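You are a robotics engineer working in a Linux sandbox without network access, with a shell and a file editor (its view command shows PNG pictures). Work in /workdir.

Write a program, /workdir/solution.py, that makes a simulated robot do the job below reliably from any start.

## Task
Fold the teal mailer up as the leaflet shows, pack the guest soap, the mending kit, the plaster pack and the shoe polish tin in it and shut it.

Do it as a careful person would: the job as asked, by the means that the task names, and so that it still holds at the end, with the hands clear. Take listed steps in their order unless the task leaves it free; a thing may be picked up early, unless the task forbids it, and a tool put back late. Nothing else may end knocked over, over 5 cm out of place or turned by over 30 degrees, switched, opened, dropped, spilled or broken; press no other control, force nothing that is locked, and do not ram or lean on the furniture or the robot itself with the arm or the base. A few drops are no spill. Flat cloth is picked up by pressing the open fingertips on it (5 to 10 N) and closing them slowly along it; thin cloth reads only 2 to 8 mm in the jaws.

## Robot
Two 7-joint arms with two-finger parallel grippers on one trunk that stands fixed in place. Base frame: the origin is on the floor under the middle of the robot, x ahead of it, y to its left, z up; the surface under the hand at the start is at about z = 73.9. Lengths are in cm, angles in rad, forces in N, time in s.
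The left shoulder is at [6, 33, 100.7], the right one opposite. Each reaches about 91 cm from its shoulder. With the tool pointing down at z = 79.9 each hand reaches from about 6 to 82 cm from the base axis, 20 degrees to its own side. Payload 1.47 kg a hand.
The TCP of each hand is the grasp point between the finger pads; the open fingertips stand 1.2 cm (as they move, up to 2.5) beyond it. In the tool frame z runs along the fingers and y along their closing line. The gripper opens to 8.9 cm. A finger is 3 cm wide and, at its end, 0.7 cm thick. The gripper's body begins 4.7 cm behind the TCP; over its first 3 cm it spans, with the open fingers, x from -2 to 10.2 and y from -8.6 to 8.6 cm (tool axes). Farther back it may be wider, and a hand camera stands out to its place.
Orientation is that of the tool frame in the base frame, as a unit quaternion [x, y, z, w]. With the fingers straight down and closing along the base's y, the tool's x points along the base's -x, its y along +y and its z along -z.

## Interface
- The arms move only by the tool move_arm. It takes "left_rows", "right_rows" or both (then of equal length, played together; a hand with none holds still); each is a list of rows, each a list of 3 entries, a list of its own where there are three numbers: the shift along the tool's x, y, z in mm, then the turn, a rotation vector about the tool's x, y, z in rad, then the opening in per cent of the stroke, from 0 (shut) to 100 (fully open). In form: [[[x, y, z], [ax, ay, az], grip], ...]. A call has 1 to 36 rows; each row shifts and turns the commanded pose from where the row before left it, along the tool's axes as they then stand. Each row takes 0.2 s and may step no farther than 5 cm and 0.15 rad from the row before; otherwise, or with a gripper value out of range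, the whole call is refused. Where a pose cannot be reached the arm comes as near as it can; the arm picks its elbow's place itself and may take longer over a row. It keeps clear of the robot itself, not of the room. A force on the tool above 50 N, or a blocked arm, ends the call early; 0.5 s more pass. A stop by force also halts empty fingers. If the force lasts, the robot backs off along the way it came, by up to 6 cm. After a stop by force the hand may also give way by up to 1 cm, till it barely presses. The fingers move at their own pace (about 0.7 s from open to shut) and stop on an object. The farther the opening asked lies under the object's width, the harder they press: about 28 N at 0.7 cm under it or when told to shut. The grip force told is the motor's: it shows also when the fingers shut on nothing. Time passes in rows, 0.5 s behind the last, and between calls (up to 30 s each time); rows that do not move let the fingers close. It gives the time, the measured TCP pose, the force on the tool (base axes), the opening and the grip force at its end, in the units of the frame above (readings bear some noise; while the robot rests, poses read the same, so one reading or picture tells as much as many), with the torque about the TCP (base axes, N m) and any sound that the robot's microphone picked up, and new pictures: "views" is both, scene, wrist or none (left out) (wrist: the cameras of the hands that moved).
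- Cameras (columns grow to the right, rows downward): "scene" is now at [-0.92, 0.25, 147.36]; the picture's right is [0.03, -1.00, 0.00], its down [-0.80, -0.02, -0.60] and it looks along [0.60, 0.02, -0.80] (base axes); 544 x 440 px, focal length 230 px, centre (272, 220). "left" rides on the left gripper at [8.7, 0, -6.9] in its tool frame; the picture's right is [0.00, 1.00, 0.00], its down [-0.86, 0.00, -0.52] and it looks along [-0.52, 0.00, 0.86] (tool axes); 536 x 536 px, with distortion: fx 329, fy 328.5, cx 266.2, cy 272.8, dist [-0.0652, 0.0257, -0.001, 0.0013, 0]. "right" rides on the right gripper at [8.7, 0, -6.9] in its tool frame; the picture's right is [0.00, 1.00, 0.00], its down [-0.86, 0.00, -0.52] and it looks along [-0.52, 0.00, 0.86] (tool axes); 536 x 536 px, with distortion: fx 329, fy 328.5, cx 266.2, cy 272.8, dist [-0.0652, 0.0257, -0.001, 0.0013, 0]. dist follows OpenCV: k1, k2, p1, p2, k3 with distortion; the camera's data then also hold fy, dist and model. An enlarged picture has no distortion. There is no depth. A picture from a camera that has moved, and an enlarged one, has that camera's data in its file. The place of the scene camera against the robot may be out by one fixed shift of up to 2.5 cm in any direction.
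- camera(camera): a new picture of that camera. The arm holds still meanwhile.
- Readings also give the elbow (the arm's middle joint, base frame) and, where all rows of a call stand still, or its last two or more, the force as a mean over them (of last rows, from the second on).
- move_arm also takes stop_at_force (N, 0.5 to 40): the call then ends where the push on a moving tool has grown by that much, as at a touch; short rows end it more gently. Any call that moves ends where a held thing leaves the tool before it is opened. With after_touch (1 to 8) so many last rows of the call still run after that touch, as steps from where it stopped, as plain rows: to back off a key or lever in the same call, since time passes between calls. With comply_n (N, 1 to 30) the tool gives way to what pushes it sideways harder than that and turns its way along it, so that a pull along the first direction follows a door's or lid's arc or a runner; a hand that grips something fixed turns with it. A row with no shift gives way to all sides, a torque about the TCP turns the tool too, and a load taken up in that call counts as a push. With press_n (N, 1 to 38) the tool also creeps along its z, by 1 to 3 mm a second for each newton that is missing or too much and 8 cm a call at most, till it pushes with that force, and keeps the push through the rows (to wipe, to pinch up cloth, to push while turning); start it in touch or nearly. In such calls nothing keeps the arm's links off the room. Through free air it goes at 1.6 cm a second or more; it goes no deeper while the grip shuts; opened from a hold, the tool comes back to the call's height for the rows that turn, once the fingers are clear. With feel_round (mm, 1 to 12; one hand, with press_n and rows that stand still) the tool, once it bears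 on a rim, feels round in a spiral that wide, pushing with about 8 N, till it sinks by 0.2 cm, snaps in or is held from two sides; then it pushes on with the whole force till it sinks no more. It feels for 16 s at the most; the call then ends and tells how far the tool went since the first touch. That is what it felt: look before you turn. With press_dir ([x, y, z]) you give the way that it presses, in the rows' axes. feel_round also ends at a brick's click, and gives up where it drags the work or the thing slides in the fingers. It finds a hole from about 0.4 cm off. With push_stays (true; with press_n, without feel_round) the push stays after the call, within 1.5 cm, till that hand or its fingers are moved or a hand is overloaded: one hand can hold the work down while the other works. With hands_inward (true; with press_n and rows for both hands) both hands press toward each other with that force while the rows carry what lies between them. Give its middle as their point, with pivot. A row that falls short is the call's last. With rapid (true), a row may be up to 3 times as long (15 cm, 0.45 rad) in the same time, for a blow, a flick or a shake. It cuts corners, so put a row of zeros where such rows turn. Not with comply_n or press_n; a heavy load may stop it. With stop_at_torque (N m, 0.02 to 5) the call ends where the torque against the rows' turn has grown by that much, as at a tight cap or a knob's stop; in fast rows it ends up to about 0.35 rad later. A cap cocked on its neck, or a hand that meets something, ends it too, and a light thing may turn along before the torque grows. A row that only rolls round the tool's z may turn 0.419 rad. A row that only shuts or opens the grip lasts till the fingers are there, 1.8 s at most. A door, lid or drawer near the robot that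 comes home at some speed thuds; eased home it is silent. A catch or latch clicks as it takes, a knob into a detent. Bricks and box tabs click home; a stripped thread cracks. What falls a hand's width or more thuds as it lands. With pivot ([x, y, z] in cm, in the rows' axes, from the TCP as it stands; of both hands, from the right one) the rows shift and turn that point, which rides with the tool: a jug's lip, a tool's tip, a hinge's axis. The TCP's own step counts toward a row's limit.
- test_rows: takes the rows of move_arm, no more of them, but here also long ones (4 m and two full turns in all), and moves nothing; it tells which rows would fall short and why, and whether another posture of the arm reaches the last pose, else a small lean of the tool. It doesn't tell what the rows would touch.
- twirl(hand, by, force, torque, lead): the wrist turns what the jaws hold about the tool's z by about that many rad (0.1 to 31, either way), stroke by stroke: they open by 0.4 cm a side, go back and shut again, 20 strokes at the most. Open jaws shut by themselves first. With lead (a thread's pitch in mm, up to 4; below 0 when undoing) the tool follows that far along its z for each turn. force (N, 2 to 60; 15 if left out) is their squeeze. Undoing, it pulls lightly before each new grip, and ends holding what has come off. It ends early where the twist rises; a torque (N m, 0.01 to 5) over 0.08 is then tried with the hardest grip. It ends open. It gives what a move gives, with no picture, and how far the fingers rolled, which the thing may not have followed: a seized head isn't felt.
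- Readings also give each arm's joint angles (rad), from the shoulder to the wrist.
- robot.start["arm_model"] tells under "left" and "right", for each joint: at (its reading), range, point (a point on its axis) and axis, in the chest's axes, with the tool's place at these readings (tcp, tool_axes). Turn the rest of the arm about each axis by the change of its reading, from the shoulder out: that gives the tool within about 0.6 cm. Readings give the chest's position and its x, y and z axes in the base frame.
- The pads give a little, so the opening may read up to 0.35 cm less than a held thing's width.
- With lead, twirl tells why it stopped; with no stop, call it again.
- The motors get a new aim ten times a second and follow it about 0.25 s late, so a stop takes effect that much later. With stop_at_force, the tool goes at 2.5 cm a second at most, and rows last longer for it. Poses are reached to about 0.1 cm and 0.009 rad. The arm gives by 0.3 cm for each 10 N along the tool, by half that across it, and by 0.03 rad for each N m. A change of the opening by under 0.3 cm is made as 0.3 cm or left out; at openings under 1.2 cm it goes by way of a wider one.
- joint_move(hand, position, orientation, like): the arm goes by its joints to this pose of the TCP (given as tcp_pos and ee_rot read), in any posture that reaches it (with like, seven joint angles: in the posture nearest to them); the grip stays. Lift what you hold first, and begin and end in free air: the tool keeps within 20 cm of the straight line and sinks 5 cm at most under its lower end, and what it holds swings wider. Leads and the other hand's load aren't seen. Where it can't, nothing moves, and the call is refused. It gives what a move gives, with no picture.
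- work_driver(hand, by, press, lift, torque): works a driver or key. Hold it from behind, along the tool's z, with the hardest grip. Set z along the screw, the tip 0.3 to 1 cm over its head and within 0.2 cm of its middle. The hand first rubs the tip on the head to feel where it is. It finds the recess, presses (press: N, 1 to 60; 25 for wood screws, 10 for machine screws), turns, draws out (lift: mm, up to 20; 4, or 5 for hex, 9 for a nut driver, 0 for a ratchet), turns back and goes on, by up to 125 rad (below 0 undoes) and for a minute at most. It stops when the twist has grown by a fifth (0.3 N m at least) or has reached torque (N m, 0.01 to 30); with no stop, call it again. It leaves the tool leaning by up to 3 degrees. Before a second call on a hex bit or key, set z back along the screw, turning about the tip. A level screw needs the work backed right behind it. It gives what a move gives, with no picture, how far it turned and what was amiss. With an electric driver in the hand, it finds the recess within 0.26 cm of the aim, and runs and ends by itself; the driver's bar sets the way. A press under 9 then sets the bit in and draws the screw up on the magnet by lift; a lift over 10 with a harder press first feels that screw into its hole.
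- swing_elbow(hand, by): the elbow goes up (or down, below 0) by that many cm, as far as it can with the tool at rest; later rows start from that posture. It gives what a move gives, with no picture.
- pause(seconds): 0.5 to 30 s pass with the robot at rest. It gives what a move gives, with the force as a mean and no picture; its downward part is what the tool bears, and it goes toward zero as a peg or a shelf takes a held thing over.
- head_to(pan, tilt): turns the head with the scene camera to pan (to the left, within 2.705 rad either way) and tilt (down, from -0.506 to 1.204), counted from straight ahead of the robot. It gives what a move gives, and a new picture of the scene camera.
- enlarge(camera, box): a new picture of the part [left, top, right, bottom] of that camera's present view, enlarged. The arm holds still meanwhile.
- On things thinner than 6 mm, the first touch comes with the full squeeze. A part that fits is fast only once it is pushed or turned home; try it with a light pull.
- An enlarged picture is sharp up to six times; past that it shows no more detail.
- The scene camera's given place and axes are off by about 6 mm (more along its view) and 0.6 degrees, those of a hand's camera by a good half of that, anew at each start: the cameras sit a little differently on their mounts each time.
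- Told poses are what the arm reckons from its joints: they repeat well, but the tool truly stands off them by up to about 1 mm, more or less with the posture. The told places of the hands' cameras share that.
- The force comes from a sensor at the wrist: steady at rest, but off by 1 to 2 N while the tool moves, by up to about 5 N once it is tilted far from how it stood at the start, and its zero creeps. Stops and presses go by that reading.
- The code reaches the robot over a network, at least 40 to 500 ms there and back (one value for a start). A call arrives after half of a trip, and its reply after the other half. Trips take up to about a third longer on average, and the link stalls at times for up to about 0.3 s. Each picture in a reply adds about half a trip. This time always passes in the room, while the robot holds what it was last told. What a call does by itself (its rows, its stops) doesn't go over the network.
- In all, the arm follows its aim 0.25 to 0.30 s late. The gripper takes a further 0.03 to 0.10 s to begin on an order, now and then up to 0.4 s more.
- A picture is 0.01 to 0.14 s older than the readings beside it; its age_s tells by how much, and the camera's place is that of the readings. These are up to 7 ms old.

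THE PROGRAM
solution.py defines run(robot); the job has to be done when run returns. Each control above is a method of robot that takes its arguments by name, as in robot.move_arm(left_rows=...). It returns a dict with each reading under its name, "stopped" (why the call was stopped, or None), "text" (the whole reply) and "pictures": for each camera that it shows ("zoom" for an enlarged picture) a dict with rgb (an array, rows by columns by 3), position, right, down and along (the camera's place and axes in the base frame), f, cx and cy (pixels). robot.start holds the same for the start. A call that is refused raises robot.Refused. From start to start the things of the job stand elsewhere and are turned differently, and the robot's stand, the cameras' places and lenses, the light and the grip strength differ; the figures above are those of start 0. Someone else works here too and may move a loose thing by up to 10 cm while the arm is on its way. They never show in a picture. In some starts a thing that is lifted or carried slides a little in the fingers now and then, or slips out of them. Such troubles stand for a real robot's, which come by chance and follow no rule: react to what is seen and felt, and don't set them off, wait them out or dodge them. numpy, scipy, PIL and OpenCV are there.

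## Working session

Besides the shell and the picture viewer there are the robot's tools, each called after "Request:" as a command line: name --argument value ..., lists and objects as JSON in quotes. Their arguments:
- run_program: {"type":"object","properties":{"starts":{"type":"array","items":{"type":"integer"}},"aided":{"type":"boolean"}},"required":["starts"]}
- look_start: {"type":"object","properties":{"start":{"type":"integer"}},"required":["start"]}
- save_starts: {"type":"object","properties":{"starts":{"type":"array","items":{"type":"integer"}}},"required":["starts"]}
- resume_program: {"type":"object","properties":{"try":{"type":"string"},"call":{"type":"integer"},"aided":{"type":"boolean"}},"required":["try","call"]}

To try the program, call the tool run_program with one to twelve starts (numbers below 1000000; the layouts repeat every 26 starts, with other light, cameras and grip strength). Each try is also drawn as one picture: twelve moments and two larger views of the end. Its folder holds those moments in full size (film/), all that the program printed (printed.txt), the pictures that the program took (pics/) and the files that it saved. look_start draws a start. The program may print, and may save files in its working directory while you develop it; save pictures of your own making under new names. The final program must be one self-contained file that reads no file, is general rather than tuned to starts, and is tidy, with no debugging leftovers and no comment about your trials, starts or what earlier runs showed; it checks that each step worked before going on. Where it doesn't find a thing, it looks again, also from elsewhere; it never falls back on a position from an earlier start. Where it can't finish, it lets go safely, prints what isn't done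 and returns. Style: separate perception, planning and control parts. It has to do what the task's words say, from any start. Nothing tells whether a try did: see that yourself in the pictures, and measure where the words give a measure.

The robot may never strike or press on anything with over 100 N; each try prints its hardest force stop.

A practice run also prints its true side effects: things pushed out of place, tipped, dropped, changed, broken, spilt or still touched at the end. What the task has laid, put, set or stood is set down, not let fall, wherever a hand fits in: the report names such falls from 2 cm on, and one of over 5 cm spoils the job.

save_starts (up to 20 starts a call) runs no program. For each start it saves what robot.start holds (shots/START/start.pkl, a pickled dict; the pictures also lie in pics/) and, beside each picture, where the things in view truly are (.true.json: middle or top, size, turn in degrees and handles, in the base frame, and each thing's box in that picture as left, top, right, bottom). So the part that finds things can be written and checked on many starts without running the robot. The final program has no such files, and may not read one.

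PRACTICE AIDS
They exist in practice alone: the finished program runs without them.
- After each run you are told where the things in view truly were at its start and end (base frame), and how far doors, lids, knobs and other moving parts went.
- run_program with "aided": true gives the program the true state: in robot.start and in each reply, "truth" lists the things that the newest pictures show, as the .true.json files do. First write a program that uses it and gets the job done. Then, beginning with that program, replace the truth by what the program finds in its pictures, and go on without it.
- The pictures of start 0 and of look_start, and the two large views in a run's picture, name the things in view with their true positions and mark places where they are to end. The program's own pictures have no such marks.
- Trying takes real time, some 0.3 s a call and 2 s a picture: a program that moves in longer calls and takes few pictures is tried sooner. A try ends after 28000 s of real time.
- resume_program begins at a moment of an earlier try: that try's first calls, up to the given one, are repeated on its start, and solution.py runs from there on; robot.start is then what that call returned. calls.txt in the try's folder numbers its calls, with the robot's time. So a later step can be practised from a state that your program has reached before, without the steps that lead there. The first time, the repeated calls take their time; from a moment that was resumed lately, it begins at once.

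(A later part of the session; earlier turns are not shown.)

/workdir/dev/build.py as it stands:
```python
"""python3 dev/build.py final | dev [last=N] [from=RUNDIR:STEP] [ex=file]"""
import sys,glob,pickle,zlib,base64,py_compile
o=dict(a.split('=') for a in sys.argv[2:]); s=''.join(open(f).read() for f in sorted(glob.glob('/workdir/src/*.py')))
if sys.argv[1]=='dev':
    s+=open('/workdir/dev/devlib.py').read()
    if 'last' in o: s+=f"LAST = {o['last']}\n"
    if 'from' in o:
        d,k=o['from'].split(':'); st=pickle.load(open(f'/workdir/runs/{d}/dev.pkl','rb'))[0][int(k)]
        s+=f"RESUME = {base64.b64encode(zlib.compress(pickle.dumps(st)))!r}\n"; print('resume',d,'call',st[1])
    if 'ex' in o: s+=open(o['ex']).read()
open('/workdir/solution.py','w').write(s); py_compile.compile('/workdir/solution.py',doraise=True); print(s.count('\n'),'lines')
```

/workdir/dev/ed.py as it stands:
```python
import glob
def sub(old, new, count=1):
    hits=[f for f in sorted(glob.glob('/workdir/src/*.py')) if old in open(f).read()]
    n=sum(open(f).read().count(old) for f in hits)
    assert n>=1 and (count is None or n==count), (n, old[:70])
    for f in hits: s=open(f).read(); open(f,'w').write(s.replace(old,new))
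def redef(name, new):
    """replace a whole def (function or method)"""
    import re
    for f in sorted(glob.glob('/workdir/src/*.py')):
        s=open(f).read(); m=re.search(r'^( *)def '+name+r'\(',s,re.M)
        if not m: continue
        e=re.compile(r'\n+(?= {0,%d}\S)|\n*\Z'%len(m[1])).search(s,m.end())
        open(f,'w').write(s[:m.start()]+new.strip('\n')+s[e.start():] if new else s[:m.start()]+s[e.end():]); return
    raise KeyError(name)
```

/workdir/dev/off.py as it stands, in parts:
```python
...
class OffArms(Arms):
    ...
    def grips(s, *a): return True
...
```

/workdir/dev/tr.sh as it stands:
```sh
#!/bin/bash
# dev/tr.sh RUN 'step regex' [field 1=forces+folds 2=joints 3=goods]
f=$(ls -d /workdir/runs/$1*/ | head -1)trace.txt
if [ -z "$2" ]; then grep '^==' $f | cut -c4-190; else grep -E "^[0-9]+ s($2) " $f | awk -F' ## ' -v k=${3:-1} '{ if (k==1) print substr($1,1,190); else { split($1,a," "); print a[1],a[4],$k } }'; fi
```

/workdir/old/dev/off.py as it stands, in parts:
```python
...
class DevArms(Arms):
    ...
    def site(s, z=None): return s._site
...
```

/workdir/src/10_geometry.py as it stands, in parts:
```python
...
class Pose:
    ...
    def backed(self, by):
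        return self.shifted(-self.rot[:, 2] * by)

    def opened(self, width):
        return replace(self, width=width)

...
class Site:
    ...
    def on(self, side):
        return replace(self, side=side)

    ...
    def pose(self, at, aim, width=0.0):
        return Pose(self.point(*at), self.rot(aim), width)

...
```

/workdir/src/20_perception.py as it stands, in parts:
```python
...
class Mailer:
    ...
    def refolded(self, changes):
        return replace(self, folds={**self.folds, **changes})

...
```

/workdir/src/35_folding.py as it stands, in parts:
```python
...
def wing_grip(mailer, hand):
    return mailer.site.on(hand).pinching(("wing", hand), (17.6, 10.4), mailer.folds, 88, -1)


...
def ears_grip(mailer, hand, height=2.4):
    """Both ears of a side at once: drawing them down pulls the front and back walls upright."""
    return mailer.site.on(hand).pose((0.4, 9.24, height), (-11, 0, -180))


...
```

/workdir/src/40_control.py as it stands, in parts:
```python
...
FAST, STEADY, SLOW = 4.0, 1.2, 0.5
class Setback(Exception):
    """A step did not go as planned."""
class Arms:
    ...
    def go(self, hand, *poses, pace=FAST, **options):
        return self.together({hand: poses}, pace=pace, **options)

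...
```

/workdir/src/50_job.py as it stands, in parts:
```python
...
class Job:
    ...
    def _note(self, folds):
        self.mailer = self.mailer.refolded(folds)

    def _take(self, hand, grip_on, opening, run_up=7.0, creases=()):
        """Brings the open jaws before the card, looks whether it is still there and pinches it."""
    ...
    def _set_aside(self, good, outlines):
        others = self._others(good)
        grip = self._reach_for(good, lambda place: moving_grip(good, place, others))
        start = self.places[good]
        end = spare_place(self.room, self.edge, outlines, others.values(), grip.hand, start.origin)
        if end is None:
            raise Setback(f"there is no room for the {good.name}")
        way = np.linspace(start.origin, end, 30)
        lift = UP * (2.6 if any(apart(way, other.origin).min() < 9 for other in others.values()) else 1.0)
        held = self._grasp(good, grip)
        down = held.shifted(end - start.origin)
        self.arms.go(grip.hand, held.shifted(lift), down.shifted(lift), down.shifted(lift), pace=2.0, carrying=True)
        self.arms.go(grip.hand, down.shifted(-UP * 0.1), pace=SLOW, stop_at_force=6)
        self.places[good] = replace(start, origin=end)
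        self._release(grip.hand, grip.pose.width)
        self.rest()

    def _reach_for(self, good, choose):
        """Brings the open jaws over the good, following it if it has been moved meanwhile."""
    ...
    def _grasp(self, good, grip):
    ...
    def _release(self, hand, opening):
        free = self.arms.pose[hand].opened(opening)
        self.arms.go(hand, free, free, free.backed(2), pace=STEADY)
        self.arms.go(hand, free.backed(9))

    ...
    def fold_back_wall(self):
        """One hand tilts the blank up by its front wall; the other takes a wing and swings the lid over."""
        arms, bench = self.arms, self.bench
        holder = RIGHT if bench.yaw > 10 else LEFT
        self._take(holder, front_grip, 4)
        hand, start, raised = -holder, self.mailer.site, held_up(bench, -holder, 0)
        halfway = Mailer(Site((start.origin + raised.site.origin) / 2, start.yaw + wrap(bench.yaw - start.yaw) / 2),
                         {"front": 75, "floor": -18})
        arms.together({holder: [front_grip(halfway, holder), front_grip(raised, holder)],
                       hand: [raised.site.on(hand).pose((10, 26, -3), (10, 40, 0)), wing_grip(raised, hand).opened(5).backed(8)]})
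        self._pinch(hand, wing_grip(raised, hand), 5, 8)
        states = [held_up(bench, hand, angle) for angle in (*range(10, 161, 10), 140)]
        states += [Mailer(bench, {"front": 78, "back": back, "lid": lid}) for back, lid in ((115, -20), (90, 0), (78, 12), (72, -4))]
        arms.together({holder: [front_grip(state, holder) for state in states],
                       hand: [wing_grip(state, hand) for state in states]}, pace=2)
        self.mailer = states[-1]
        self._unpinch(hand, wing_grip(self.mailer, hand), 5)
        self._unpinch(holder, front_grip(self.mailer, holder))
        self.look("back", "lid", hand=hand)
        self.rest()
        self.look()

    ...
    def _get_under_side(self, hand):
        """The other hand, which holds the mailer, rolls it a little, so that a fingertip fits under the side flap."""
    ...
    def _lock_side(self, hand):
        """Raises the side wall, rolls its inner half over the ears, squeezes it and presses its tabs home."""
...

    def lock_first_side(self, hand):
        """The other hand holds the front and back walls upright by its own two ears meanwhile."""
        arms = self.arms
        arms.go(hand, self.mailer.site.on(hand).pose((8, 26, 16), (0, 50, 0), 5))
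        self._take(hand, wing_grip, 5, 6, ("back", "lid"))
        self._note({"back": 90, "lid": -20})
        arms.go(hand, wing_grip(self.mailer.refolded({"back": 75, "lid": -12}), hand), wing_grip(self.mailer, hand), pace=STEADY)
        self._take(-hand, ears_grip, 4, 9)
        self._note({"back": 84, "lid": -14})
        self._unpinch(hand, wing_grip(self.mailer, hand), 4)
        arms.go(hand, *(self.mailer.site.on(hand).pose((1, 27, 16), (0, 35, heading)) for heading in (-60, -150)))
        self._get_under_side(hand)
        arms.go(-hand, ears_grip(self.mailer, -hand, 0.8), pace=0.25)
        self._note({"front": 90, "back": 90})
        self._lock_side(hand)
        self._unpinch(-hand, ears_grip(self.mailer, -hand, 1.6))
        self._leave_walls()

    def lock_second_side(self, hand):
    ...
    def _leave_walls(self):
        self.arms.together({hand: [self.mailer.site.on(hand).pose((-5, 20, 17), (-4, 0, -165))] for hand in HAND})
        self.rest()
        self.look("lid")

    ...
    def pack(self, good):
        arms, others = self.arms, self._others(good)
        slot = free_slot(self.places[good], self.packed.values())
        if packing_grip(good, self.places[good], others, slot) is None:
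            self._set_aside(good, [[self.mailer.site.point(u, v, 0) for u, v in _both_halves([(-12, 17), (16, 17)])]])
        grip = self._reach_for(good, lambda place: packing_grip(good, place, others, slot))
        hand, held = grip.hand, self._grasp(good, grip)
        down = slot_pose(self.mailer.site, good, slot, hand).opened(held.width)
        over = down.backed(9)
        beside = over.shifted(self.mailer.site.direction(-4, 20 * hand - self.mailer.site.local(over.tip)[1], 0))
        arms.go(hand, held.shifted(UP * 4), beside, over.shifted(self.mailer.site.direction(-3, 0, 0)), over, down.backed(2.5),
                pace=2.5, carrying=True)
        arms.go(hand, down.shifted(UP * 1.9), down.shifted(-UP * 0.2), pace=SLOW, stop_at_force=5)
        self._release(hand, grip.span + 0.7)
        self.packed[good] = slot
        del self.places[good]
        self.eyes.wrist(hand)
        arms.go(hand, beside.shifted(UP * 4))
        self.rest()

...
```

Request:
run_program --starts '[1,5]' --aided true

```text
start 1: the program ran to its end; ended at 57 s after 29 calls; force stops 0; side effects: none; picture: runs/034_start1/film.png
truly, at the start (base frame, cm): teal mailer middle [59.8, 0.6, 74.0], turned -113.0 degrees; guest soap middle [62.6, 37.7, 74.8], turned -55.0 degrees; teal mailer inside top [60.2, 0.5, 74.2], turned -113.0 degrees; mending kit middle [82.1, 18.9, 74.7], turned 149.0 degrees; plaster pack middle [67.3, -32.3, 74.7], turned -25.0 degrees; shoe polish tin middle [51.6, -26.3, 74.7], turned 16.0 degrees; teal mailer left front ear middle [56.6, 14.5, 74.0], turned to -0.0 degrees (shut 90.0, open 0.0); teal mailer front wall middle [52.0, 3.9, 74.0], turned to 0.0 degrees (shut 90.0, open 0.0); teal mailer left outer wall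 middle [64.6, 12.3, 74.0], turned to -0.0 degrees (shut 90.0, open 0.0); teal mailer left wall top middle [65.9, 15.4, 74.0], turned to 0.0 degrees (shut 90.0, open 0.0); teal mailer left inner wall middle [67.2, 18.5, 74.0], turned to 0.0 degrees (shut 90.0, open 0.0); teal mailer right inner wall middle [52.4, -17.3, 74.0], turned to 0.0 degrees (shut 90.0, open 0.0); teal mailer right wall top middle [53.6, -14.2, 74.0], turned to 0.0 degrees (shut 90.0, open 0.0); teal mailer right front ear middle [47.7, -6.9, 74.0], turned to -0.0 degrees (shut 90.0, open 0.0); teal mailer right outer wall middle [54.9, -11.1, 74.0], turned to -0.0 degrees (shut 90.0, open 0.0); teal mailer left back ear middle [71.9, 8.2, 74.0], turned to 0.0 degrees (shut 90.0, open 0.0)
truly, at the end (base frame, cm): teal mailer middle [59.8, 0.6, 74.0], turned -113.0 degrees; guest soap middle [62.6, 37.7, 74.8], turned -55.0 degrees; teal mailer inside top [60.2, 0.5, 74.2], turned -113.0 degrees; mending kit middle [82.1, 18.9, 74.7], turned 149.0 degrees; plaster pack middle [67.3, -32.3, 74.7], turned -25.0 degrees; shoe polish tin middle [48.5, -31.4, 74.7], turned 17.0 degrees; teal mailer right inner wall middle [52.4, -17.3, 74.0], turned to -0.0 degrees (shut 90.0, open 0.0); teal mailer right wall top middle [53.6, -14.2, 74.0], turned to -0.0 degrees (shut 90.0, open 0.0); teal mailer right outer wall middle [54.9, -11.1, 74.0], turned to 0.0 degrees (shut 90.0, open 0.0); teal mailer right back ear middle [63.0, -13.3, 74.0], turned to 0.0 degrees (shut 90.0, open 0.0); teal mailer right front ear middle [47.7, -6.9, 74.0], turned to 0.0 degrees (shut 90.0, open 0.0); teal mailer right lid wing middle [71.2, -15.7, 74.0], turned to 0.0 degrees (shut 90.0, open 0.0); teal mailer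 back wall middle [67.6, -2.6, 74.0], turned to -0.0 degrees (shut 90.0, open 0.0); teal mailer front wall middle [52.0, 3.9, 74.0], turned to 0.0 degrees (shut 90.0, open 0.0); teal mailer lid middle [75.3, -5.8, 74.0], turned to -0.0 degrees (shut 90.0, open 0.0); teal mailer tuck flap middle [82.6, -8.8, 74.0], turned to -0.0 degrees (shut 90.0, open 0.0)
truly, parts that move: teal mailer left front ear turns from 90 (shut) to 0 (open) degrees: -0 at the start, -0 to -0 on the way, 0 at the end; teal mailer front wall turns from 90 (shut) to 0 (open) degrees: 0 at the start, 0 to 0 on the way, 0 at the end; teal mailer left outer wall turns from 90 (shut) to 0 (open) degrees: -0 at the start, -0 to -0 on the way, 0 at the end; teal mailer left wall top turns from 90 (shut) to 0 (open) degrees: 0 at the start, 0 to 0 on the way, -0 at the end; teal mailer left inner wall turns from 90 (shut) to 0 (open) degrees: 0 at the start, 0 to 0 on the way, -0 at the end; teal mailer right inner wall turns from 90 (shut) to 0 (open) degrees: 0 at the start, 0 to 0 on the way, -0 at the end; teal mailer right wall top turns from 90 (shut) to 0 (open) degrees: 0 at the start, 0 to 0 on the way, -0 at the end; teal mailer right front ear turns from 90 (shut) to 0 (open) degrees: -0 at the start, -0 to -0 on the way, 0 at the end
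SETBACK 1 the jaws missed the shoe polish tin

start 5: the program ran to its end; ended at 268 s after 127 calls; force stops 1, the hardest at 57 N; side effects: guest mailer front is still touched; guest mailer right back ear is still touched; guest mailer right front ear is still touched; picture: runs/034_start5/film.png
truly, at the start (base frame, cm): teal mailer middle [49.5, 0.8, 74.7], turned -83.0 degrees; guest soap middle [49.1, 38.0, 75.4], turned -96.0 degrees; teal mailer inside top [49.9, 0.8, 74.8], turned -83.0 degrees; mending kit middle [61.7, 39.1, 75.4], turned -28.0 degrees; plaster pack middle [46.4, -35.4, 75.4], turned 122.0 degrees; shoe polish tin middle [41.4, -20.6, 75.4], turned -130.0 degrees; teal mailer right inner wall middle [52.0, -18.4, 74.7], turned to 0.0 degrees (shut 90.0, open 0.0); teal mailer left inner wall middle [47.1, 20.0, 74.7], turned to 0.0 degrees (shut 90.0, open 0.0); teal mailer right wall top middle [51.5, -15.1, 74.7], turned to 0.0 degrees (shut 90.0, open 0.0); teal mailer left wall top middle [47.5, 16.7, 74.7], turned to 0.0 degrees (shut 90.0, open 0.0); teal mailer right outer wall middle [51.1, -11.8, 74.7], turned to -0.0 degrees (shut 90.0, open 0.0); teal mailer right front ear middle [42.7, -11.8, 74.7], turned to -0.0 degrees (shut 90.0, open 0.0); teal mailer left outer wall middle [48.0, 13.3, 74.7], turned to -0.0 degrees (shut 90.0, open 0.0); teal mailer left back ear middle [56.3, 13.4, 74.7], turned to 0.0 degrees (shut 90.0, open 0.0); teal mailer right back ear middle [59.2, -9.7, 74.7], turned to 0.0 degrees (shut 90.0, open 0.0); teal mailer left front ear middle [39.8, 11.3, 74.7], turned to -0.0 degrees (shut 90.0, open 0.0)
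truly, at the end (base frame, cm): teal mailer middle [51.5, 0.9, 74.7], turned -106.0 degrees; guest soap middle [49.1, 38.0, 75.4], turned -96.0 degrees; teal mailer inside top [51.9, 0.8, 74.8], turned -106.0 degrees; mending kit middle [61.7, 39.1, 75.4], turned -28.0 degrees; plaster pack middle [46.4, -35.4, 75.4], turned 122.0 degrees; shoe polish tin middle [58.6, -34.2, 75.4], turned -134.0 degrees; teal mailer right back ear middle [51.9, -9.5, 77.8], turned to 72.8 degrees (shut 90.0, open 0.0); teal mailer right front ear middle [45.9, -7.1, 77.6], turned to 88.6 degrees (shut 90.0, open 0.0); teal mailer right outer wall middle [47.9, -11.2, 74.7], turned to 0.5 degrees (shut 90.0, open 0.0); teal mailer right wall top middle [47.0, -14.4, 74.7], turned to 0.0 degrees (shut 90.0, open 0.0); teal mailer left front ear middle [51.2, 10.7, 77.6], turned to 88.6 degrees (shut 90.0, open 0.0); teal mailer front wall middle [46.3, 2.5, 77.7], turned to 89.5 degrees (shut 90.0, open 0.0); teal mailer right inner wall middle [46.0, -17.6, 74.8], turned to -0.0 degrees (shut 90.0, open 0.0); teal mailer right lid wing middle [54.8, -11.2, 86.0], turned to 0.3 degrees (shut 90.0, open 0.0); teal mailer left back ear middle [57.3, 9.0, 77.8], turned to 88.1 degrees (shut 90.0, open 0.0); teal mailer back wall middle [56.9, -0.7, 77.7], turned to 85.6 degrees (shut 90.0, open 0.0)
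truly, parts that move: teal mailer right inner wall turns from 90 (shut) to 0 (open) degrees: 0 at the start, 0 to 0 on the way, -0 at the end; teal mailer left inner wall turns from 90 (shut) to 0 (open) degrees: 0 at the start, 0 to 0.1 on the way, 0.1 at the end; teal mailer right wall top turns from 90 (shut) to 0 (open) degrees: 0 at the start, 0 to 0 on the way, 0 at the end; teal mailer left wall top turns from 90 (shut) to 0 (open) degrees: 0 at the start, 0 to 0.2 on the way, 0.2 at the end; teal mailer right outer wall turns from 90 (shut) to 0 (open) degrees: -0 at the start, -0 to 0.6 on the way, 0.5 at the end; teal mailer right front ear turns from 90 (shut) to 0 (open) degrees: -0 at the start, -37.5 to 172 on the way, 88.6 at the end; teal mailer left outer wall turns from 90 (shut) to 0 (open) degrees: -0 at the start, -0.5 to 0.3 on the way, 0 at the end; teal mailer left back ear turns from 90 (shut) to 0 (open) degrees: 0 at the start, -1 to 172 on the way, 88.1 at the end
SETBACK 6 an arm stopped short: stopped in row 5 (left hand): the force on the tool passed its limit at 57 N (the readings are from after the stop); the commanded pose is now the measured one
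```

```bash
cd /workdir; dev/tr.sh 034_start1 1; dev/tr.sh 034_start1 1 2;  dev/tr.sh 034_start1 1 3; dev/tr.sh 034_start5 '[0-5]' | grep fit;  dev/tr.sh 034_start5 6
```

```text
25 s1 move _reach_for:1271 t53 lF0,0,0w0.00 rF0,0,0w7.20 M[59.8,0.6,74.0]y-23t0  
26 s1 came _reach_for:1272 t0 M[59.8,0.6,74.0]y-23t0  
27 s1 move _grasp:1282 t54 lF0,0,0w0.00 rF0,0,0w7.20 M[59.8,0.6,74.0]y-23t0  
28 s1 move _grasp:1283 t56 lF0,0,0w0.00 rF0,0,0w7.20 M[59.8,0.6,74.0]y-23t0  
29 s1 move _grasp:1286 t57 lF0,0,0w0.00 rF0,0,0w4.32 M[59.8,0.6,74.0]y-23t0  
25 _reach_for:1271 [-1.7,0.6,1.8,2.0,-0.6,1.3,-0.4][50.66,44.12,98.12]g23 [-1.0,0.5,1.2,2.2,-0.6,0.8,0.3][51.56,-26.03,82.45]g0
26 _reach_for:1272 gu[62.6,37.7,74.8]y-55t0 me[82.1,18.9,74.7]y149t0 pl[67.3,-32.3,74.7]y-25t0 sh[51.6,-26.3,74.7]y16t0
27 _grasp:1282 [-1.7,0.6,1.8,2.0,-0.6,1.3,-0.4][50.67,44.12,98.11]g23 [-0.9,0.5,1.1,2.2,-0.7,0.8,0.4][51.66,-26.13,78.95]g0
28 _grasp:1283 [-1.7,0.6,1.8,2.0,-0.6,1.3,-0.4][50.67,44.12,98.12]g22 [-0.8,0.6,1.0,2.2,-0.8,0.7,0.4][51.67,-26.15,76.47]g0
29 _grasp:1286 [-1.7,0.6,1.8,2.0,-0.6,1.3,-0.4][50.67,44.12,98.12]g22 [-0.8,0.6,1.0,2.2,-0.8,0.7,0.4][51.65,-26.16,77.0]g0
25 _reach_for:1271 gu[62.6,37.7,74.8]y-55t0 me[82.1,18.9,74.7]y149t0 pl[67.3,-32.3,74.7]y-25t0 sh[51.6,-26.3,74.7]y16t0
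26 _reach_for:1272 
27 _grasp:1282 gu[62.6,37.7,74.8]y-55t0 me[82.1,18.9,74.7]y149t0 pl[67.3,-32.3,74.7]y-25t0 sh[48.5,-31.4,74.7]y17t0
28 _grasp:1283 gu[62.6,37.7,74.8]y-55t0 me[82.1,18.9,74.7]y149t0 pl[67.3,-32.3,74.7]y-25t0 sh[48.5,-31.4,74.7]y17t0
29 _grasp:1286 gu[62.6,37.7,74.8]y-55t0 me[82.1,18.9,74.7]y149t0 pl[67.3,-32.3,74.7]y-25t0 sh[48.5,-31.4,74.7]y17t0
4 s0 fit1 m0.96 d0.8,1.2,-0  0.1s
21 s0 fit1 m0.99 d0.5,1.2,0  0.1s
35 s1 fit1 m1.00 d0.2,-0.0,0  0.1s
40 s1 fit1 m0.99 d0.0,-0.0,0  0.1s
50 s2 fit1 m0.84 d-0.0,-0.0,0  0.1s
53 s3 fit2 m0.87 d0.1,0.1,0  0.1s
62 s3 fit2 m0.87 d0.2,0.2,-0 B=64(64) LID=-4(-3) 0.1s
64 s3 fit1 m0.87 d0.1,0.0,0  0.1s
67 s4 fit2 m0.84 d0.2,0.1,0  0.1s
72 s4 fit2 m0.83 d0.2,-0.0,0 B=62(62) LID=-4(-4) 0.1s
84 s4 fit2 m0.83 d0.0,0.1,-0 B=52(52) LID=-10(-4) 0.1s
86 s4 fit1 m0.89 d0.2,0.0,0  0.1s
89 s5 fit2 m0.86 d0.2,0.1,0  0.1s
94 s5 fit2 m0.89 d0.2,0.1,1 B=53(52) LID=-6(-4) 0.1s
106 s5 fit2 m0.87 d0.1,-0.1,1 B=47(48) LID=-6(-5) 0.1s
108 s5 fit1 m0.93 d0.2,0.0,1  0.1s
109 s6 move lock_first_side:1394 t228 lF0,0,-1w4.99 rF0,1,0w0.00 M[49.3,0.0,74.7]y0t0 B=49 LID=-5 lBE=88 lFE=89 
110 s6 move _take:1199 t231 lF0,1,-2w4.99 rF0,1,0w0.00 M[49.3,0.0,74.7]y0t0 B=49 F=80 LID=-5 lBE=88 lFE=89 
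111 s6 enla look:1175 t0 M[49.3,0.0,74.7]y0t0 B=49 F=80 LID=-5 lBE=88 lFE=89 
112 s6 came look:1175 t0 M[49.3,0.0,74.7]y0t0 B=49 F=80 LID=-5 lBE=88 lFE=89 
112 s6 fit2 m0.80 d0.0,0.0,0 B=54(49) LID=-11(-5) 0.2s
113 s6 move _pinch:1207 t233 lF-1,1,-1w0.29 rF1,1,0w0.00 M[49.1,0.1,74.9]y1t1 B=50 LID=-7 lBE=88 lFE=89 
114 s6 move lock_first_side:1397 t235 lF-1,0,-2w0.29 rF0,1,0w0.00 M[47.8,0.0,74.8]y2t1 B=72 F=79 LID=-4 lBE=88 lFE=89 
115 s6 move _take:1199 t240 lF0,0,-2w0.29 rF0,1,0w3.96 M[47.7,0.0,74.9]y1t2 LID=-4 lBE=88 rBE=85 rFE=88 
116 s6 enla look:1175 t0 M[47.7,0.0,74.9]y1t2 LID=-4 lBE=88 rBE=85 rFE=88 
117 s6 came look:1175 t0 M[47.7,0.0,74.9]y1t2 LID=-4 lBE=88 rBE=85 rFE=88 
117 s6 fit2 m0.82 d0.3,-0.1,1  0.1s
118 s6 move _pinch:1207 t243 lF0,0,-2w0.29 rF0,2,0w0.31 M[47.7,0.0,74.9]y1t2 B=72 F=79 lBE=88 rBE=89 rFE=88 
119 s6 move _unpinch:1212 t245 lF-1,0,-2w4.01 rF0,1,0w0.29 M[47.6,-0.2,74.9]y2t2 B=72 F=79 lBE=88 rBE=90 rFE=90 
120 s6 move lock_first_side:1401 t250 lF0,0,0w0.00 rF1,1,0w0.29 M[47.7,-0.2,74.8]y2t2 B=72 F=79 LID=-3 lBE=88 rBE=90 rFE=89 
121 s6 move _get_under_side:1367 t252 lF0,0,0w0.00 rF1,2,0w0.29 M[51.5,1.2,74.9]y-21t2 B=70 F=79 rBE=67 rFE=85 
122 s6 move _get_under_side:1370 t253 lF-1,0,0w0.00 rF0,1,0w0.29 M[51.5,1.2,74.9]y-21t2 B=70 lFE=89 rBE=67 rFE=85 
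123 s6 move _get_under_side:1371 t255 lF0,0,0w0.00 rF1,0,3w0.41 M[51.4,1.3,75.0]y-19t2 B=74 lFE=89 rBE=70 rFE=85 
124 s6 move lock_first_side:1403 t257 lF0,0,0w0.00 rF-1,0,7w0.31 M[51.5,1.3,74.7]y-18t0 B=82 lFE=89 rBE=72 rFE=86 
125 s6 move _lock_side:1379 t261 lF-1,1,0w0.00 rF0,0,5w0.31 M[51.5,1.3,74.7]y-18t0 B=84 F=79 lBE=88 lFE=89 rBE=71 rFE=87 
126 s6 move _lock_side:1380 t266 lF0,6,31w2.45 rF2,-2,4w0.31 M[51.4,0.9,74.7]y-17t0 B=85 F=88 lBE=88 lFE=89 rBE=74 rFE=89 
127 s6 move _lock_side:1383 t268 lF0,0,8w1.63 rF2,1,0w0.31 M[51.5,0.9,74.7]y-16t0 B=86 F=89 lBE=88 lFE=89 rBE=73 rFE=89 stopped in row 5 (left hand): the force on the tool passed its limit a
```

```bash
cd /workdir && sed -n 48,140p old/ex/lib.py | cut -c1-220
```

```text
def flap(f, h, outer, roll): return {**f, ('outer', h): outer, ('top', h): roll / 2, ('inner', h): roll / 2}
def flap_push(site, h, f, outer, roll, lean): return site.on(h).against(('inner', h), (-0.8, 20.4), flap(f, h, outer, roll), (-4, lean, -180))
def lift_flap(A, site, h, f):
    S = site.on(h); hold = A.pose[-h]
    rolled = hold.turned(S.point(0, -9.6, 0), site.direction(h, 0, 0), 7)
    under = S.pose((-0.8, 21.4, 0.8), (-4, 38, -180))
    A.together({h: [under.shifted(S.direction(0, 4, 6)), under.shifted(S.direction(0, 3, 0))], -h: [rolled]}, tag='rolled')
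    A.folds(flap(f, h, 16, 0))
    A.go(h, under, flap_push(site, h, f, 12, 0, 38), pace=STEADY)
    A.together({h: [flap_push(site, h, f, 25, 4, 38)], -h: [hold]}, pace=SLOW)
def raise_flap(A, site, h, f):
    A.go(h, *[flap_push(site, h, f, a, 8, np.interp(a, (25, 90), (38, 25))) for a in (35, 45, 55, 65, 75, 85, 90)], pace=STEADY, tag='up')
def roll_flap(A, site, h, f):
    S = site.on(h)
    def jaws(roll, lean, width, lever):
        rot, shift = panel_frames(flap(f, h, 90, roll))['inner', h]
        tool = S.rot((-4, lean, -180)); out = tool[:, 1] * np.sign(tool[:, 1] @ S.direction(0, 1, 0))
        p = Pose(site.point(*(rot @ vec(-0.8, h * (16.35 + lever), 0) + shift)) + out * (width / 2 + 0.65 * (roll < 90 - lean)), tool, width)
        if OFFLINE: _rec[id(p)] = (p, flap(f, h, 90, roll), ('inner', h), site, 'pinching')
        return p
    A.go(h, flap_push(site, h, f, 90, 25, 18), jaws(45, 12, 1.5, 4), jaws(65, 10, 4, 3.6), jaws(85, 10, 6, 3.2), jaws(100, 10, 6, 2.8), pace=SLOW, tag='r100')
    A.go(h, jaws(115, 8, 4.5, 2.5), jaws(130, 5, 3.1, 2.4), pace=SLOW, tag='r130')
    def deep(w, z): return S.pose((-0.8, 9.75 - max(w, 0.95) / 2, z), (-4, 0, -180), w)
    A.go(h, jaws(145, 2, 2.5, 2.6), deep(2.4, 3.2), deep(2.9, 1.4), pace=.4, tag='deep')
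    A.go(h, deep(2.0, 1.5), deep(1.0, 1.65), deep(0, 1.65), deep(0, 1.65), pace=.12, tag='sq')
    A.go(h, deep(0, 0.6), pace=.25, tag='down')
    A.go(h, deep(0, 1.4), pace=.4)
def front_grip(s, h, f, **k): return s.on(h).pinching('front', (-8.4, 6), f, 176, -1, **k)
def lid_grip(s, h, f, **k): return s.on(h).pinching('lid', (20.2, 5.6), f, 48, -1, **k)
def ear_grip(s, h, width=0.0, z=1.3): return s.on(h).pose((0.4, 9.24, z), (-11, 0, -180), width)
def press_top(A, site, h):
    S = site.on(h)
    def at(z): return S.pose((-0.8, 9.3, z), (-4, 0, -180))
    p = A.pose[h].opened(2.5)
    A.go(h, p, p.shifted(UP * 6.5), at(8), at(7.2))
    A.go(h, at(5.2), pace=.3, tag='top')
    A.go(h, at(8), pace=STEADY)
def wall_grip(s, h, width=0.0, z=3.0): return s.on(h).pose((-0.8, 9.27, z), (-4, 0, -180), width)
def tuck_grip(s, h, f, **k): return s.on(h).pinching('tuck', (24.7, 3.0), f, 68, 1, **k)
def wing(A, site, h, f):
    S = site.on(h); T = np.array(((-15, 0, 58), (60, -10, 60), (175, -28, 56)), float).T
    def at(a, **k): return S.against(('wing', h), (16.6, 12.7), {**f, ('wing', h): a}, (np.interp(a, T[0], T[1]), np.interp(a, T[0], T[2]), 90), **k)
    first = at(-10, gap=1.3)
    A.go(h, first.shifted(S.direction(-4, 10, 6)), first.shifted(S.direction(0, 4, 0)), first)
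    A.go(h, *[at(a) for a in (*range(-10, 171, 15), 178)], pace=STEADY, tag='wing178')
    A.go(h, *[at(a) for a in (150, 120, 90, 70)], pace=2)
    f['wing', h] = 88; A.folds(f)
    A.go(h, A.pose[h].shifted(S.direction(0, 6, 2)), tag='off')
def tuck_release(A, site, h, f): A.go(h, tuck_grip(site, h, f, width=2), tuck_grip(site, h, f, width=2, back=9), tag='tuckoff')
def tuck_fold(A, site, h, f):
    A.together({-h: [front_grip(site, -h, f, width=4, back=7), front_grip(site, -h, f, width=4), front_grip(site, -h, f)], h: [tuck_grip(site, h, f, width=8, back=9)]})
    A.go(h, tuck_grip(site, h, f, width=8), tuck_grip(site, h, f), tag='tuckgrip')
    f['lid'] = -12
    A.go(h, *[tuck_grip(site, h, {**f, 'tuck': a}) for a in range(0, 113, 14)], pace=SLOW, tag='t112')
    A.go(h, *[tuck_grip(site, h, {**f, 'tuck': a}) for a in (95, 75, 56)], pace=STEADY); f['tuck'] = 56
    A.go(h, A.pose[h].shifted(-UP * .2))
    A.go(-h, front_grip(site, -h, f, width=3), front_grip(site, -h, f, width=3, back=6), site.on(-h).pose((-7, 22, 12), (0, 10, 0)), tag='Roff')
def on_panel(f, name, u):
    rot, shift = panel_frames(f)[name]; return rot @ vec(u, 0, 0) + shift, -rot[:, 2]
def astride(site, front, rear, v=3.0):
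    d = rear - front
    return site.on(RIGHT).pose((front + rear) / 2 + (0, -v, 0), (-np.degrees(np.arctan2(d[2], d[0])), 0, 90), np.linalg.norm(d))
def closer(site, f, lid, tuck, c):
    ff = {**f, 'lid': lid, 'tuck': tuck}; spot, n = on_panel(ff, 'tuck', 21.96 + c)
    if lid >= 40: p = astride(site, spot, on_panel(ff, 'lid', 16.5)[0])
    else:
        lean = np.interp(lid + tuck, (40, 110), (-20, -2))
        fwd, up = turn((0, 1, 0), lean) @ vec(-1, 0, 0), turn((0, 1, 0), lean) @ UP
        pad = spot - min((y * fwd + z * up for y, z in ((0, 0), (.65, 0), (1.3, .85))), key=lambda p: p @ n)
        p = astride(site, pad, pad - fwd * np.interp(lid, (0, 30), (7.5, 5.8)))
    if OFFLINE: _rec[id(p)] = (p, ff, 'tuck', site, 'against')
    return p
def close(A, site, f):
    stop = site.against('back', (8.2, 4.5), f, (22, 58, 0), gap=-0.1)
    A.go(LEFT, stop.shifted(site.direction(2, 12, 6)), stop.shifted(site.direction(1.5, 0, 0)), stop, tag='stop')
    first = closer(site, f, -14, 50, 3.6)
    A.go(RIGHT, first.shifted(site.direction(0, -10, 5)), first.shifted(UP * 3), first)
    A.go(RIGHT, *[closer(site, f, *k) for k in ((-12, 62, 3.7), (-7, 75, 3.8), (0, 85, 3.9), (15, 92, 3.9))], pace=SLOW, tag='c15')
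    A.go(RIGHT, *[closer(site, f, *k) for k in ((28, 98, 3.9), (42, 106, 3.9), (52, 116, 3.9))], pace=SLOW, tag='c52')
    A.go(RIGHT, closer(site, f, 62, 116, 3.9), pace=SLOW, tag='c62')
    A.go(RIGHT, closer(site, f, 71, 106, 2.7), pace=SLOW, tag='c71')
    def rear(a): return on_panel({**f, 'lid': a}, 'lid', 16.5)[0]
    A.go(RIGHT, astride(site, vec(-6.2, 0, 6.9), rear(75)), astride(site, vec(-6.0, 0, 5.2), rear(90)), pace=.3, tag='c90')
    A.go(RIGHT, astride(site, vec(-6.0, 0, 4.6), rear(97)), pace=.2, tag='home')
    A.go(RIGHT, A.pose[RIGHT].shifted(UP * 6), pace=SLOW, tag='up')
    A.together({LEFT: [stop.shifted(site.direction(2, 2, 0)), stop.shifted(site.direction(2, 12, 8)), park(site, LEFT)], RIGHT: [park(site, RIGHT)]}, tag='end')
```

```bash
cd /workdir && python3 - <<'EOF'
exec(open('/workdir/dev/ed.py').read())
sub("((115, -20), (90, 0), (78, 12), (72, -4))","((115, -20), (90, -8), (72, -14))")
sub("pose((0.4, 9.24, height), (-11, 0, -180))","pose((-0.15, 9.24, height), (-7, 0, -180))")
redef('lock_first_side','''
    def lock_first_side(self, hand):
        """The other hand holds the front and back walls upright by its own two ears meanwhile."""
        arms = self.arms
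        arms.go(hand, self.mailer.site.on(hand).pose((8, 26, 16), (0, 50, 0), 5))
        self._take(hand, wing_grip, 5, 6, ("back", "lid"))
        arms.go(hand, *(wing_grip(self.mailer.refolded({"back": back}), hand) for back in (70, 80, 91)), pace=STEADY)
        self._note({"back": 90})
        self._take(-hand, ears_grip, 4, 9)
        self._unpinch(hand, 4)
        arms.go(hand, *(self.mailer.site.on(hand).pose((1, 27, 16), (0, 35, heading)) for heading in (-60, -150)))
        arms.go(-hand, ears_grip(self.mailer, -hand, 0.8), pace=0.25)
        self._note({"front": 90})
        self._get_under_side(hand)
        self._lock_side(hand)
        self._unpinch(-hand)
        self._leave_walls()
''')
redef('_unpinch','''
    def _unpinch(self, hand, opening=3.0, run_up=7.0):
        free = self.arms.pose[hand].opened(opening)
        self.arms.go(hand, free, free, free.backed(run_up))
''')
import re
f='/workdir/src/50_job.py'; s=open(f).read()
s=re.sub(r"_unpinch\((-?\w+), \w+_grip\(self\.mailer, -?\w+\)",r"_unpinch(\1",s); open(f,'w').write(s)
redef('_grasp','''
    def _pick(self, good, choose):
        """Closes the jaws on the good, and goes after it again if it was not where it was seen."""
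        for _ in range(4):
            grip = self._reach_for(good, choose)
            self.arms.go(grip.hand, grip.pose.backed(2.5))
            if not self.arms.go(grip.hand, grip.pose, pace=SLOW, stop_at_force=8):
                self.arms.go(grip.hand, *[grip.pose.opened(grip.span - 0.45)] * 3)
                if self.arms.grips(grip.hand, grip.span):
                    return grip
            self._release(grip.hand, grip.pose.width)
        raise Setback(f"the jaws do not get hold of the {good.name}")
''')
sub("grip = self._reach_for(good, lambda place","grip = self._pick(good, lambda place",2)
sub("held = self._grasp(good, grip)","held = self.arms.pose[grip.hand]")
sub("hand, held = grip.hand, self._grasp(good, grip)","hand, held = grip.hand, arms.pose[grip.hand]")
EOF
grep -n "_unpinch" src/50_job.py; sed -i "s/_grasp/_pick/g" dev/off.py; python3 dev/build.py dev
```

```text
135:    def _unpinch(self, hand, opening=3.0, run_up=7.0):
259:        self._unpinch(hand, 5)
260:        self._unpinch(holder)
272:        self._unpinch(-hand)
326:        self._unpinch(hand, 4)
332:        self._unpinch(-hand)
339:        self._unpinch(-hand)
356:        self._unpinch(-hand)
360:        self._unpinch(hand, 2, 9)
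362:        self._unpinch(-hand, 2, 9)
1576 lines
```

Request:
run_program --starts '[1,5]' --aided true

```text
start 1: the program ran to its end; ended at 181 s after 94 calls; force stops 1, the hardest at 50 N; side effects: guest mailer front is still touched; picture: runs/035_start1/film.png
truly, at the start (base frame, cm): teal mailer middle [59.8, 0.6, 74.0], turned -113.0 degrees; guest soap middle [62.6, 37.7, 74.8], turned -55.0 degrees; teal mailer inside top [60.2, 0.5, 74.2], turned -113.0 degrees; mending kit middle [82.1, 18.9, 74.7], turned 149.0 degrees; plaster pack middle [67.3, -32.3, 74.7], turned -25.0 degrees; shoe polish tin middle [51.6, -26.3, 74.7], turned 16.0 degrees; teal mailer left front ear middle [56.6, 14.5, 74.0], turned to -0.0 degrees (shut 90.0, open 0.0); teal mailer front wall middle [52.0, 3.9, 74.0], turned to 0.0 degrees (shut 90.0, open 0.0); teal mailer left outer wall middle [64.6, 12.3, 74.0], turned to -0.0 degrees (shut 90.0, open 0.0); teal mailer left wall top middle [65.9, 15.4, 74.0], turned to 0.0 degrees (shut 90.0, open 0.0); teal mailer left inner wall middle [67.2, 18.5, 74.0], turned to 0.0 degrees (shut 90.0, open 0.0); teal mailer right inner wall middle [52.4, -17.3, 74.0], turned to 0.0 degrees (shut 90.0, open 0.0); teal mailer right wall top middle [53.6, -14.2, 74.0], turned to 0.0 degrees (shut 90.0, open 0.0); teal mailer right front ear middle [47.7, -6.9, 74.0], turned to -0.0 degrees (shut 90.0, open 0.0); teal mailer right outer wall middle [54.9, -11.1, 74.0], turned to -0.0 degrees (shut 90.0, open 0.0); teal mailer left back ear middle [71.9, 8.2, 74.0], turned to 0.0 degrees (shut 90.0, open 0.0)
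truly, at the end (base frame, cm): teal mailer middle [52.1, 0.2, 74.1], turned -90.0 degrees; guest soap middle [62.6, 37.7, 74.8], turned -55.0 degrees; teal mailer inside top [52.5, 0.2, 74.2], turned -90.0 degrees; mending kit middle [82.1, 18.9, 74.7], turned 149.0 degrees; shoe polish tin middle [51.5, -36.0, 74.7], turned 16.0 degrees; teal mailer right front ear middle [48.7, -9.1, 77.3], turned to 88.6 degrees (shut 90.0, open 0.0); teal mailer front wall middle [46.4, 0.2, 77.2], turned to 83.0 degrees (shut 90.0, open 0.0); teal mailer left back ear middle [59.5, 11.7, 76.2], turned to -1.0 degrees (shut 90.0, open 0.0); teal mailer left inner wall middle [52.2, 19.5, 74.1], turned to 0.2 degrees (shut 90.0, open 0.0); teal mailer left lid wing middle [65.8, 10.8, 81.7], turned to 0.0 degrees (shut 90.0, open 0.0); teal mailer left wall top middle [52.2, 16.2, 74.1], turned to 0.3 degrees (shut 90.0, open 0.0); teal mailer right outer wall middle [52.0, -12.5, 74.1], turned to 0.3 degrees (shut 90.0, open 0.0); teal mailer left outer wall middle [52.2, 12.8, 74.1], turned to 0.1 degrees (shut 90.0, open 0.0); teal mailer right back ear middle [57.5, -9.2, 77.8], turned to 87.0 degrees (shut 90.0, open 0.0); teal mailer right wall top middle [52.0, -15.9, 74.1], turned to 0.0 degrees (shut 90.0, open 0.0); teal mailer back wall middle [59.5, 0.1, 76.4], turned to 50.1 degrees (shut 90.0, open 0.0)
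truly, parts that move: teal mailer left front ear turns from 90 (shut) to 0 (open) degrees: -0 at the start, -27 to -0 on the way, -9.5 at the end; teal mailer front wall turns from 90 (shut) to 0 (open) degrees: 0 at the start, 0 to 146.9 on the way, 83 at the end; teal mailer left outer wall turns from 90 (shut) to 0 (open) degrees: -0 at the start, -0 to 0.1 on the way, 0.1 at the end; teal mailer left wall top turns from 90 (shut) to 0 (open) degrees: 0 at the start, 0 to 0.3 on the way, 0.3 at the end; teal mailer left inner wall turns from 90 (shut) to 0 (open) degrees: 0 at the start, 0 to 0.2 on the way, 0.2 at the end; teal mailer right inner wall turns from 90 (shut) to 0 (open) degrees: 0 at the start, 0 to 0 on the way, -0 at the end; teal mailer right wall top turns from 90 (shut) to 0 (open) degrees: 0 at the start, 0 to 0 on the way, 0 at the end; teal mailer right front ear turns from 90 (shut) to 0 (open) degrees: -0 at the start, -27 to 172 on the way, 88.6 at the end
SETBACK 5 an arm stopped short: stopped in row 5 (left hand): the force on the tool passed its limit at 50 N (the readings are from after the stop); the commanded pose is now the measured one

start 5: the program ran to its end; ended at 284 s after 134 calls; force stops 0; side effects: guest mailer right front ear is still touched; guest mailer right back ear is still touched; picture: runs/035_start5/film.png
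truly, at the start (base frame, cm): teal mailer middle [49.5, 0.8, 74.7], turned -83.0 degrees; guest soap middle [49.1, 38.0, 75.4], turned -96.0 degrees; teal mailer inside top [49.9, 0.8, 74.8], turned -83.0 degrees; mending kit middle [61.7, 39.1, 75.4], turned -28.0 degrees; plaster pack middle [46.4, -35.4, 75.4], turned 122.0 degrees; shoe polish tin middle [41.4, -20.6, 75.4], turned -130.0 degrees; teal mailer right inner wall middle [52.0, -18.4, 74.7], turned to 0.0 degrees (shut 90.0, open 0.0); teal mailer left inner wall middle [47.1, 20.0, 74.7], turned to 0.0 degrees (shut 90.0, open 0.0); teal mailer right wall top middle [51.5, -15.1, 74.7], turned to 0.0 degrees (shut 90.0, open 0.0); teal mailer left wall top middle [47.5, 16.7, 74.7], turned to 0.0 degrees (shut 90.0, open 0.0); teal mailer right outer wall middle [51.1, -11.8, 74.7], turned to -0.0 degrees (shut 90.0, open 0.0); teal mailer right front ear middle [42.7, -11.8, 74.7], turned to -0.0 degrees (shut 90.0, open 0.0); teal mailer left outer wall middle [48.0, 13.3, 74.7], turned to -0.0 degrees (shut 90.0, open 0.0); teal mailer left back ear middle [56.3, 13.4, 74.7], turned to 0.0 degrees (shut 90.0, open 0.0); teal mailer right back ear middle [59.2, -9.7, 74.7], turned to 0.0 degrees (shut 90.0, open 0.0); teal mailer left front ear middle [39.8, 11.3, 74.7], turned to -0.0 degrees (shut 90.0, open 0.0)
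truly, at the end (base frame, cm): teal mailer middle [48.4, 0.3, 74.7], turned -89.0 degrees; guest soap middle [49.1, 38.0, 75.4], turned -96.0 degrees; teal mailer inside top [48.8, 0.3, 74.8], turned -89.0 degrees; mending kit middle [61.7, 39.1, 75.4], turned -28.0 degrees; plaster pack middle [46.4, -35.4, 75.4], turned 122.0 degrees; shoe polish tin middle [58.8, -34.1, 75.4], turned -131.0 degrees; teal mailer right back ear middle [51.8, -8.9, 77.8], turned to 90.6 degrees (shut 90.0, open 0.0); teal mailer right front ear middle [45.5, -9.0, 77.6], turned to 90.6 degrees (shut 90.0, open 0.0); teal mailer right outer wall middle [48.6, -12.4, 74.7], turned to 0.8 degrees (shut 90.0, open 0.0); teal mailer left wall top middle [48.3, 9.5, 80.9], turned to 69.8 degrees (shut 90.0, open 0.0); teal mailer right wall top middle [48.6, -15.8, 74.8], turned to 0.1 degrees (shut 90.0, open 0.0); teal mailer left inner wall middle [48.3, 9.1, 78.0], turned to 107.3 degrees (shut 90.0, open 0.0); teal mailer left lid wing middle [55.5, 11.1, 85.9], turned to 0.2 degrees (shut 90.0, open 0.0); teal mailer left outer wall middle [48.3, 9.9, 77.8], turned to 89.7 degrees (shut 90.0, open 0.0); teal mailer left front ear middle [45.2, 9.5, 77.6], turned to 89.5 degrees (shut 90.0, open 0.0); teal mailer left back ear middle [51.5, 9.6, 77.8], turned to 89.5 degrees (shut 90.0, open 0.0)
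truly, parts that move: teal mailer right inner wall turns from 90 (shut) to 0 (open) degrees: 0 at the start, 0 to 0 on the way, 0 at the end; teal mailer left inner wall turns from 90 (shut) to 0 (open) degrees: 0 at the start, 0 to 107.6 on the way, 107.3 at the end; teal mailer right wall top turns from 90 (shut) to 0 (open) degrees: 0 at the start, 0 to 0.1 on the way, 0.1 at the end; teal mailer left wall top turns from 90 (shut) to 0 (open) degrees: 0 at the start, 0 to 95.9 on the way, 69.8 at the end; teal mailer right outer wall turns from 90 (shut) to 0 (open) degrees: -0 at the start, -0 to 6.6 on the way, 0.8 at the end; teal mailer right front ear turns from 90 (shut) to 0 (open) degrees: -0 at the start, -30.6 to 167.9 on the way, 90.6 at the end; teal mailer left outer wall turns from 90 (shut) to 0 (open) degrees: -0 at the start, -0.7 to 90.5 on the way, 89.7 at the end; teal mailer left back ear turns from 90 (shut) to 0 (open) degrees: 0 at the start, -1.1 to 172 on the way, 89.5 at the end
SETBACK 6 the side wall did not click home
```

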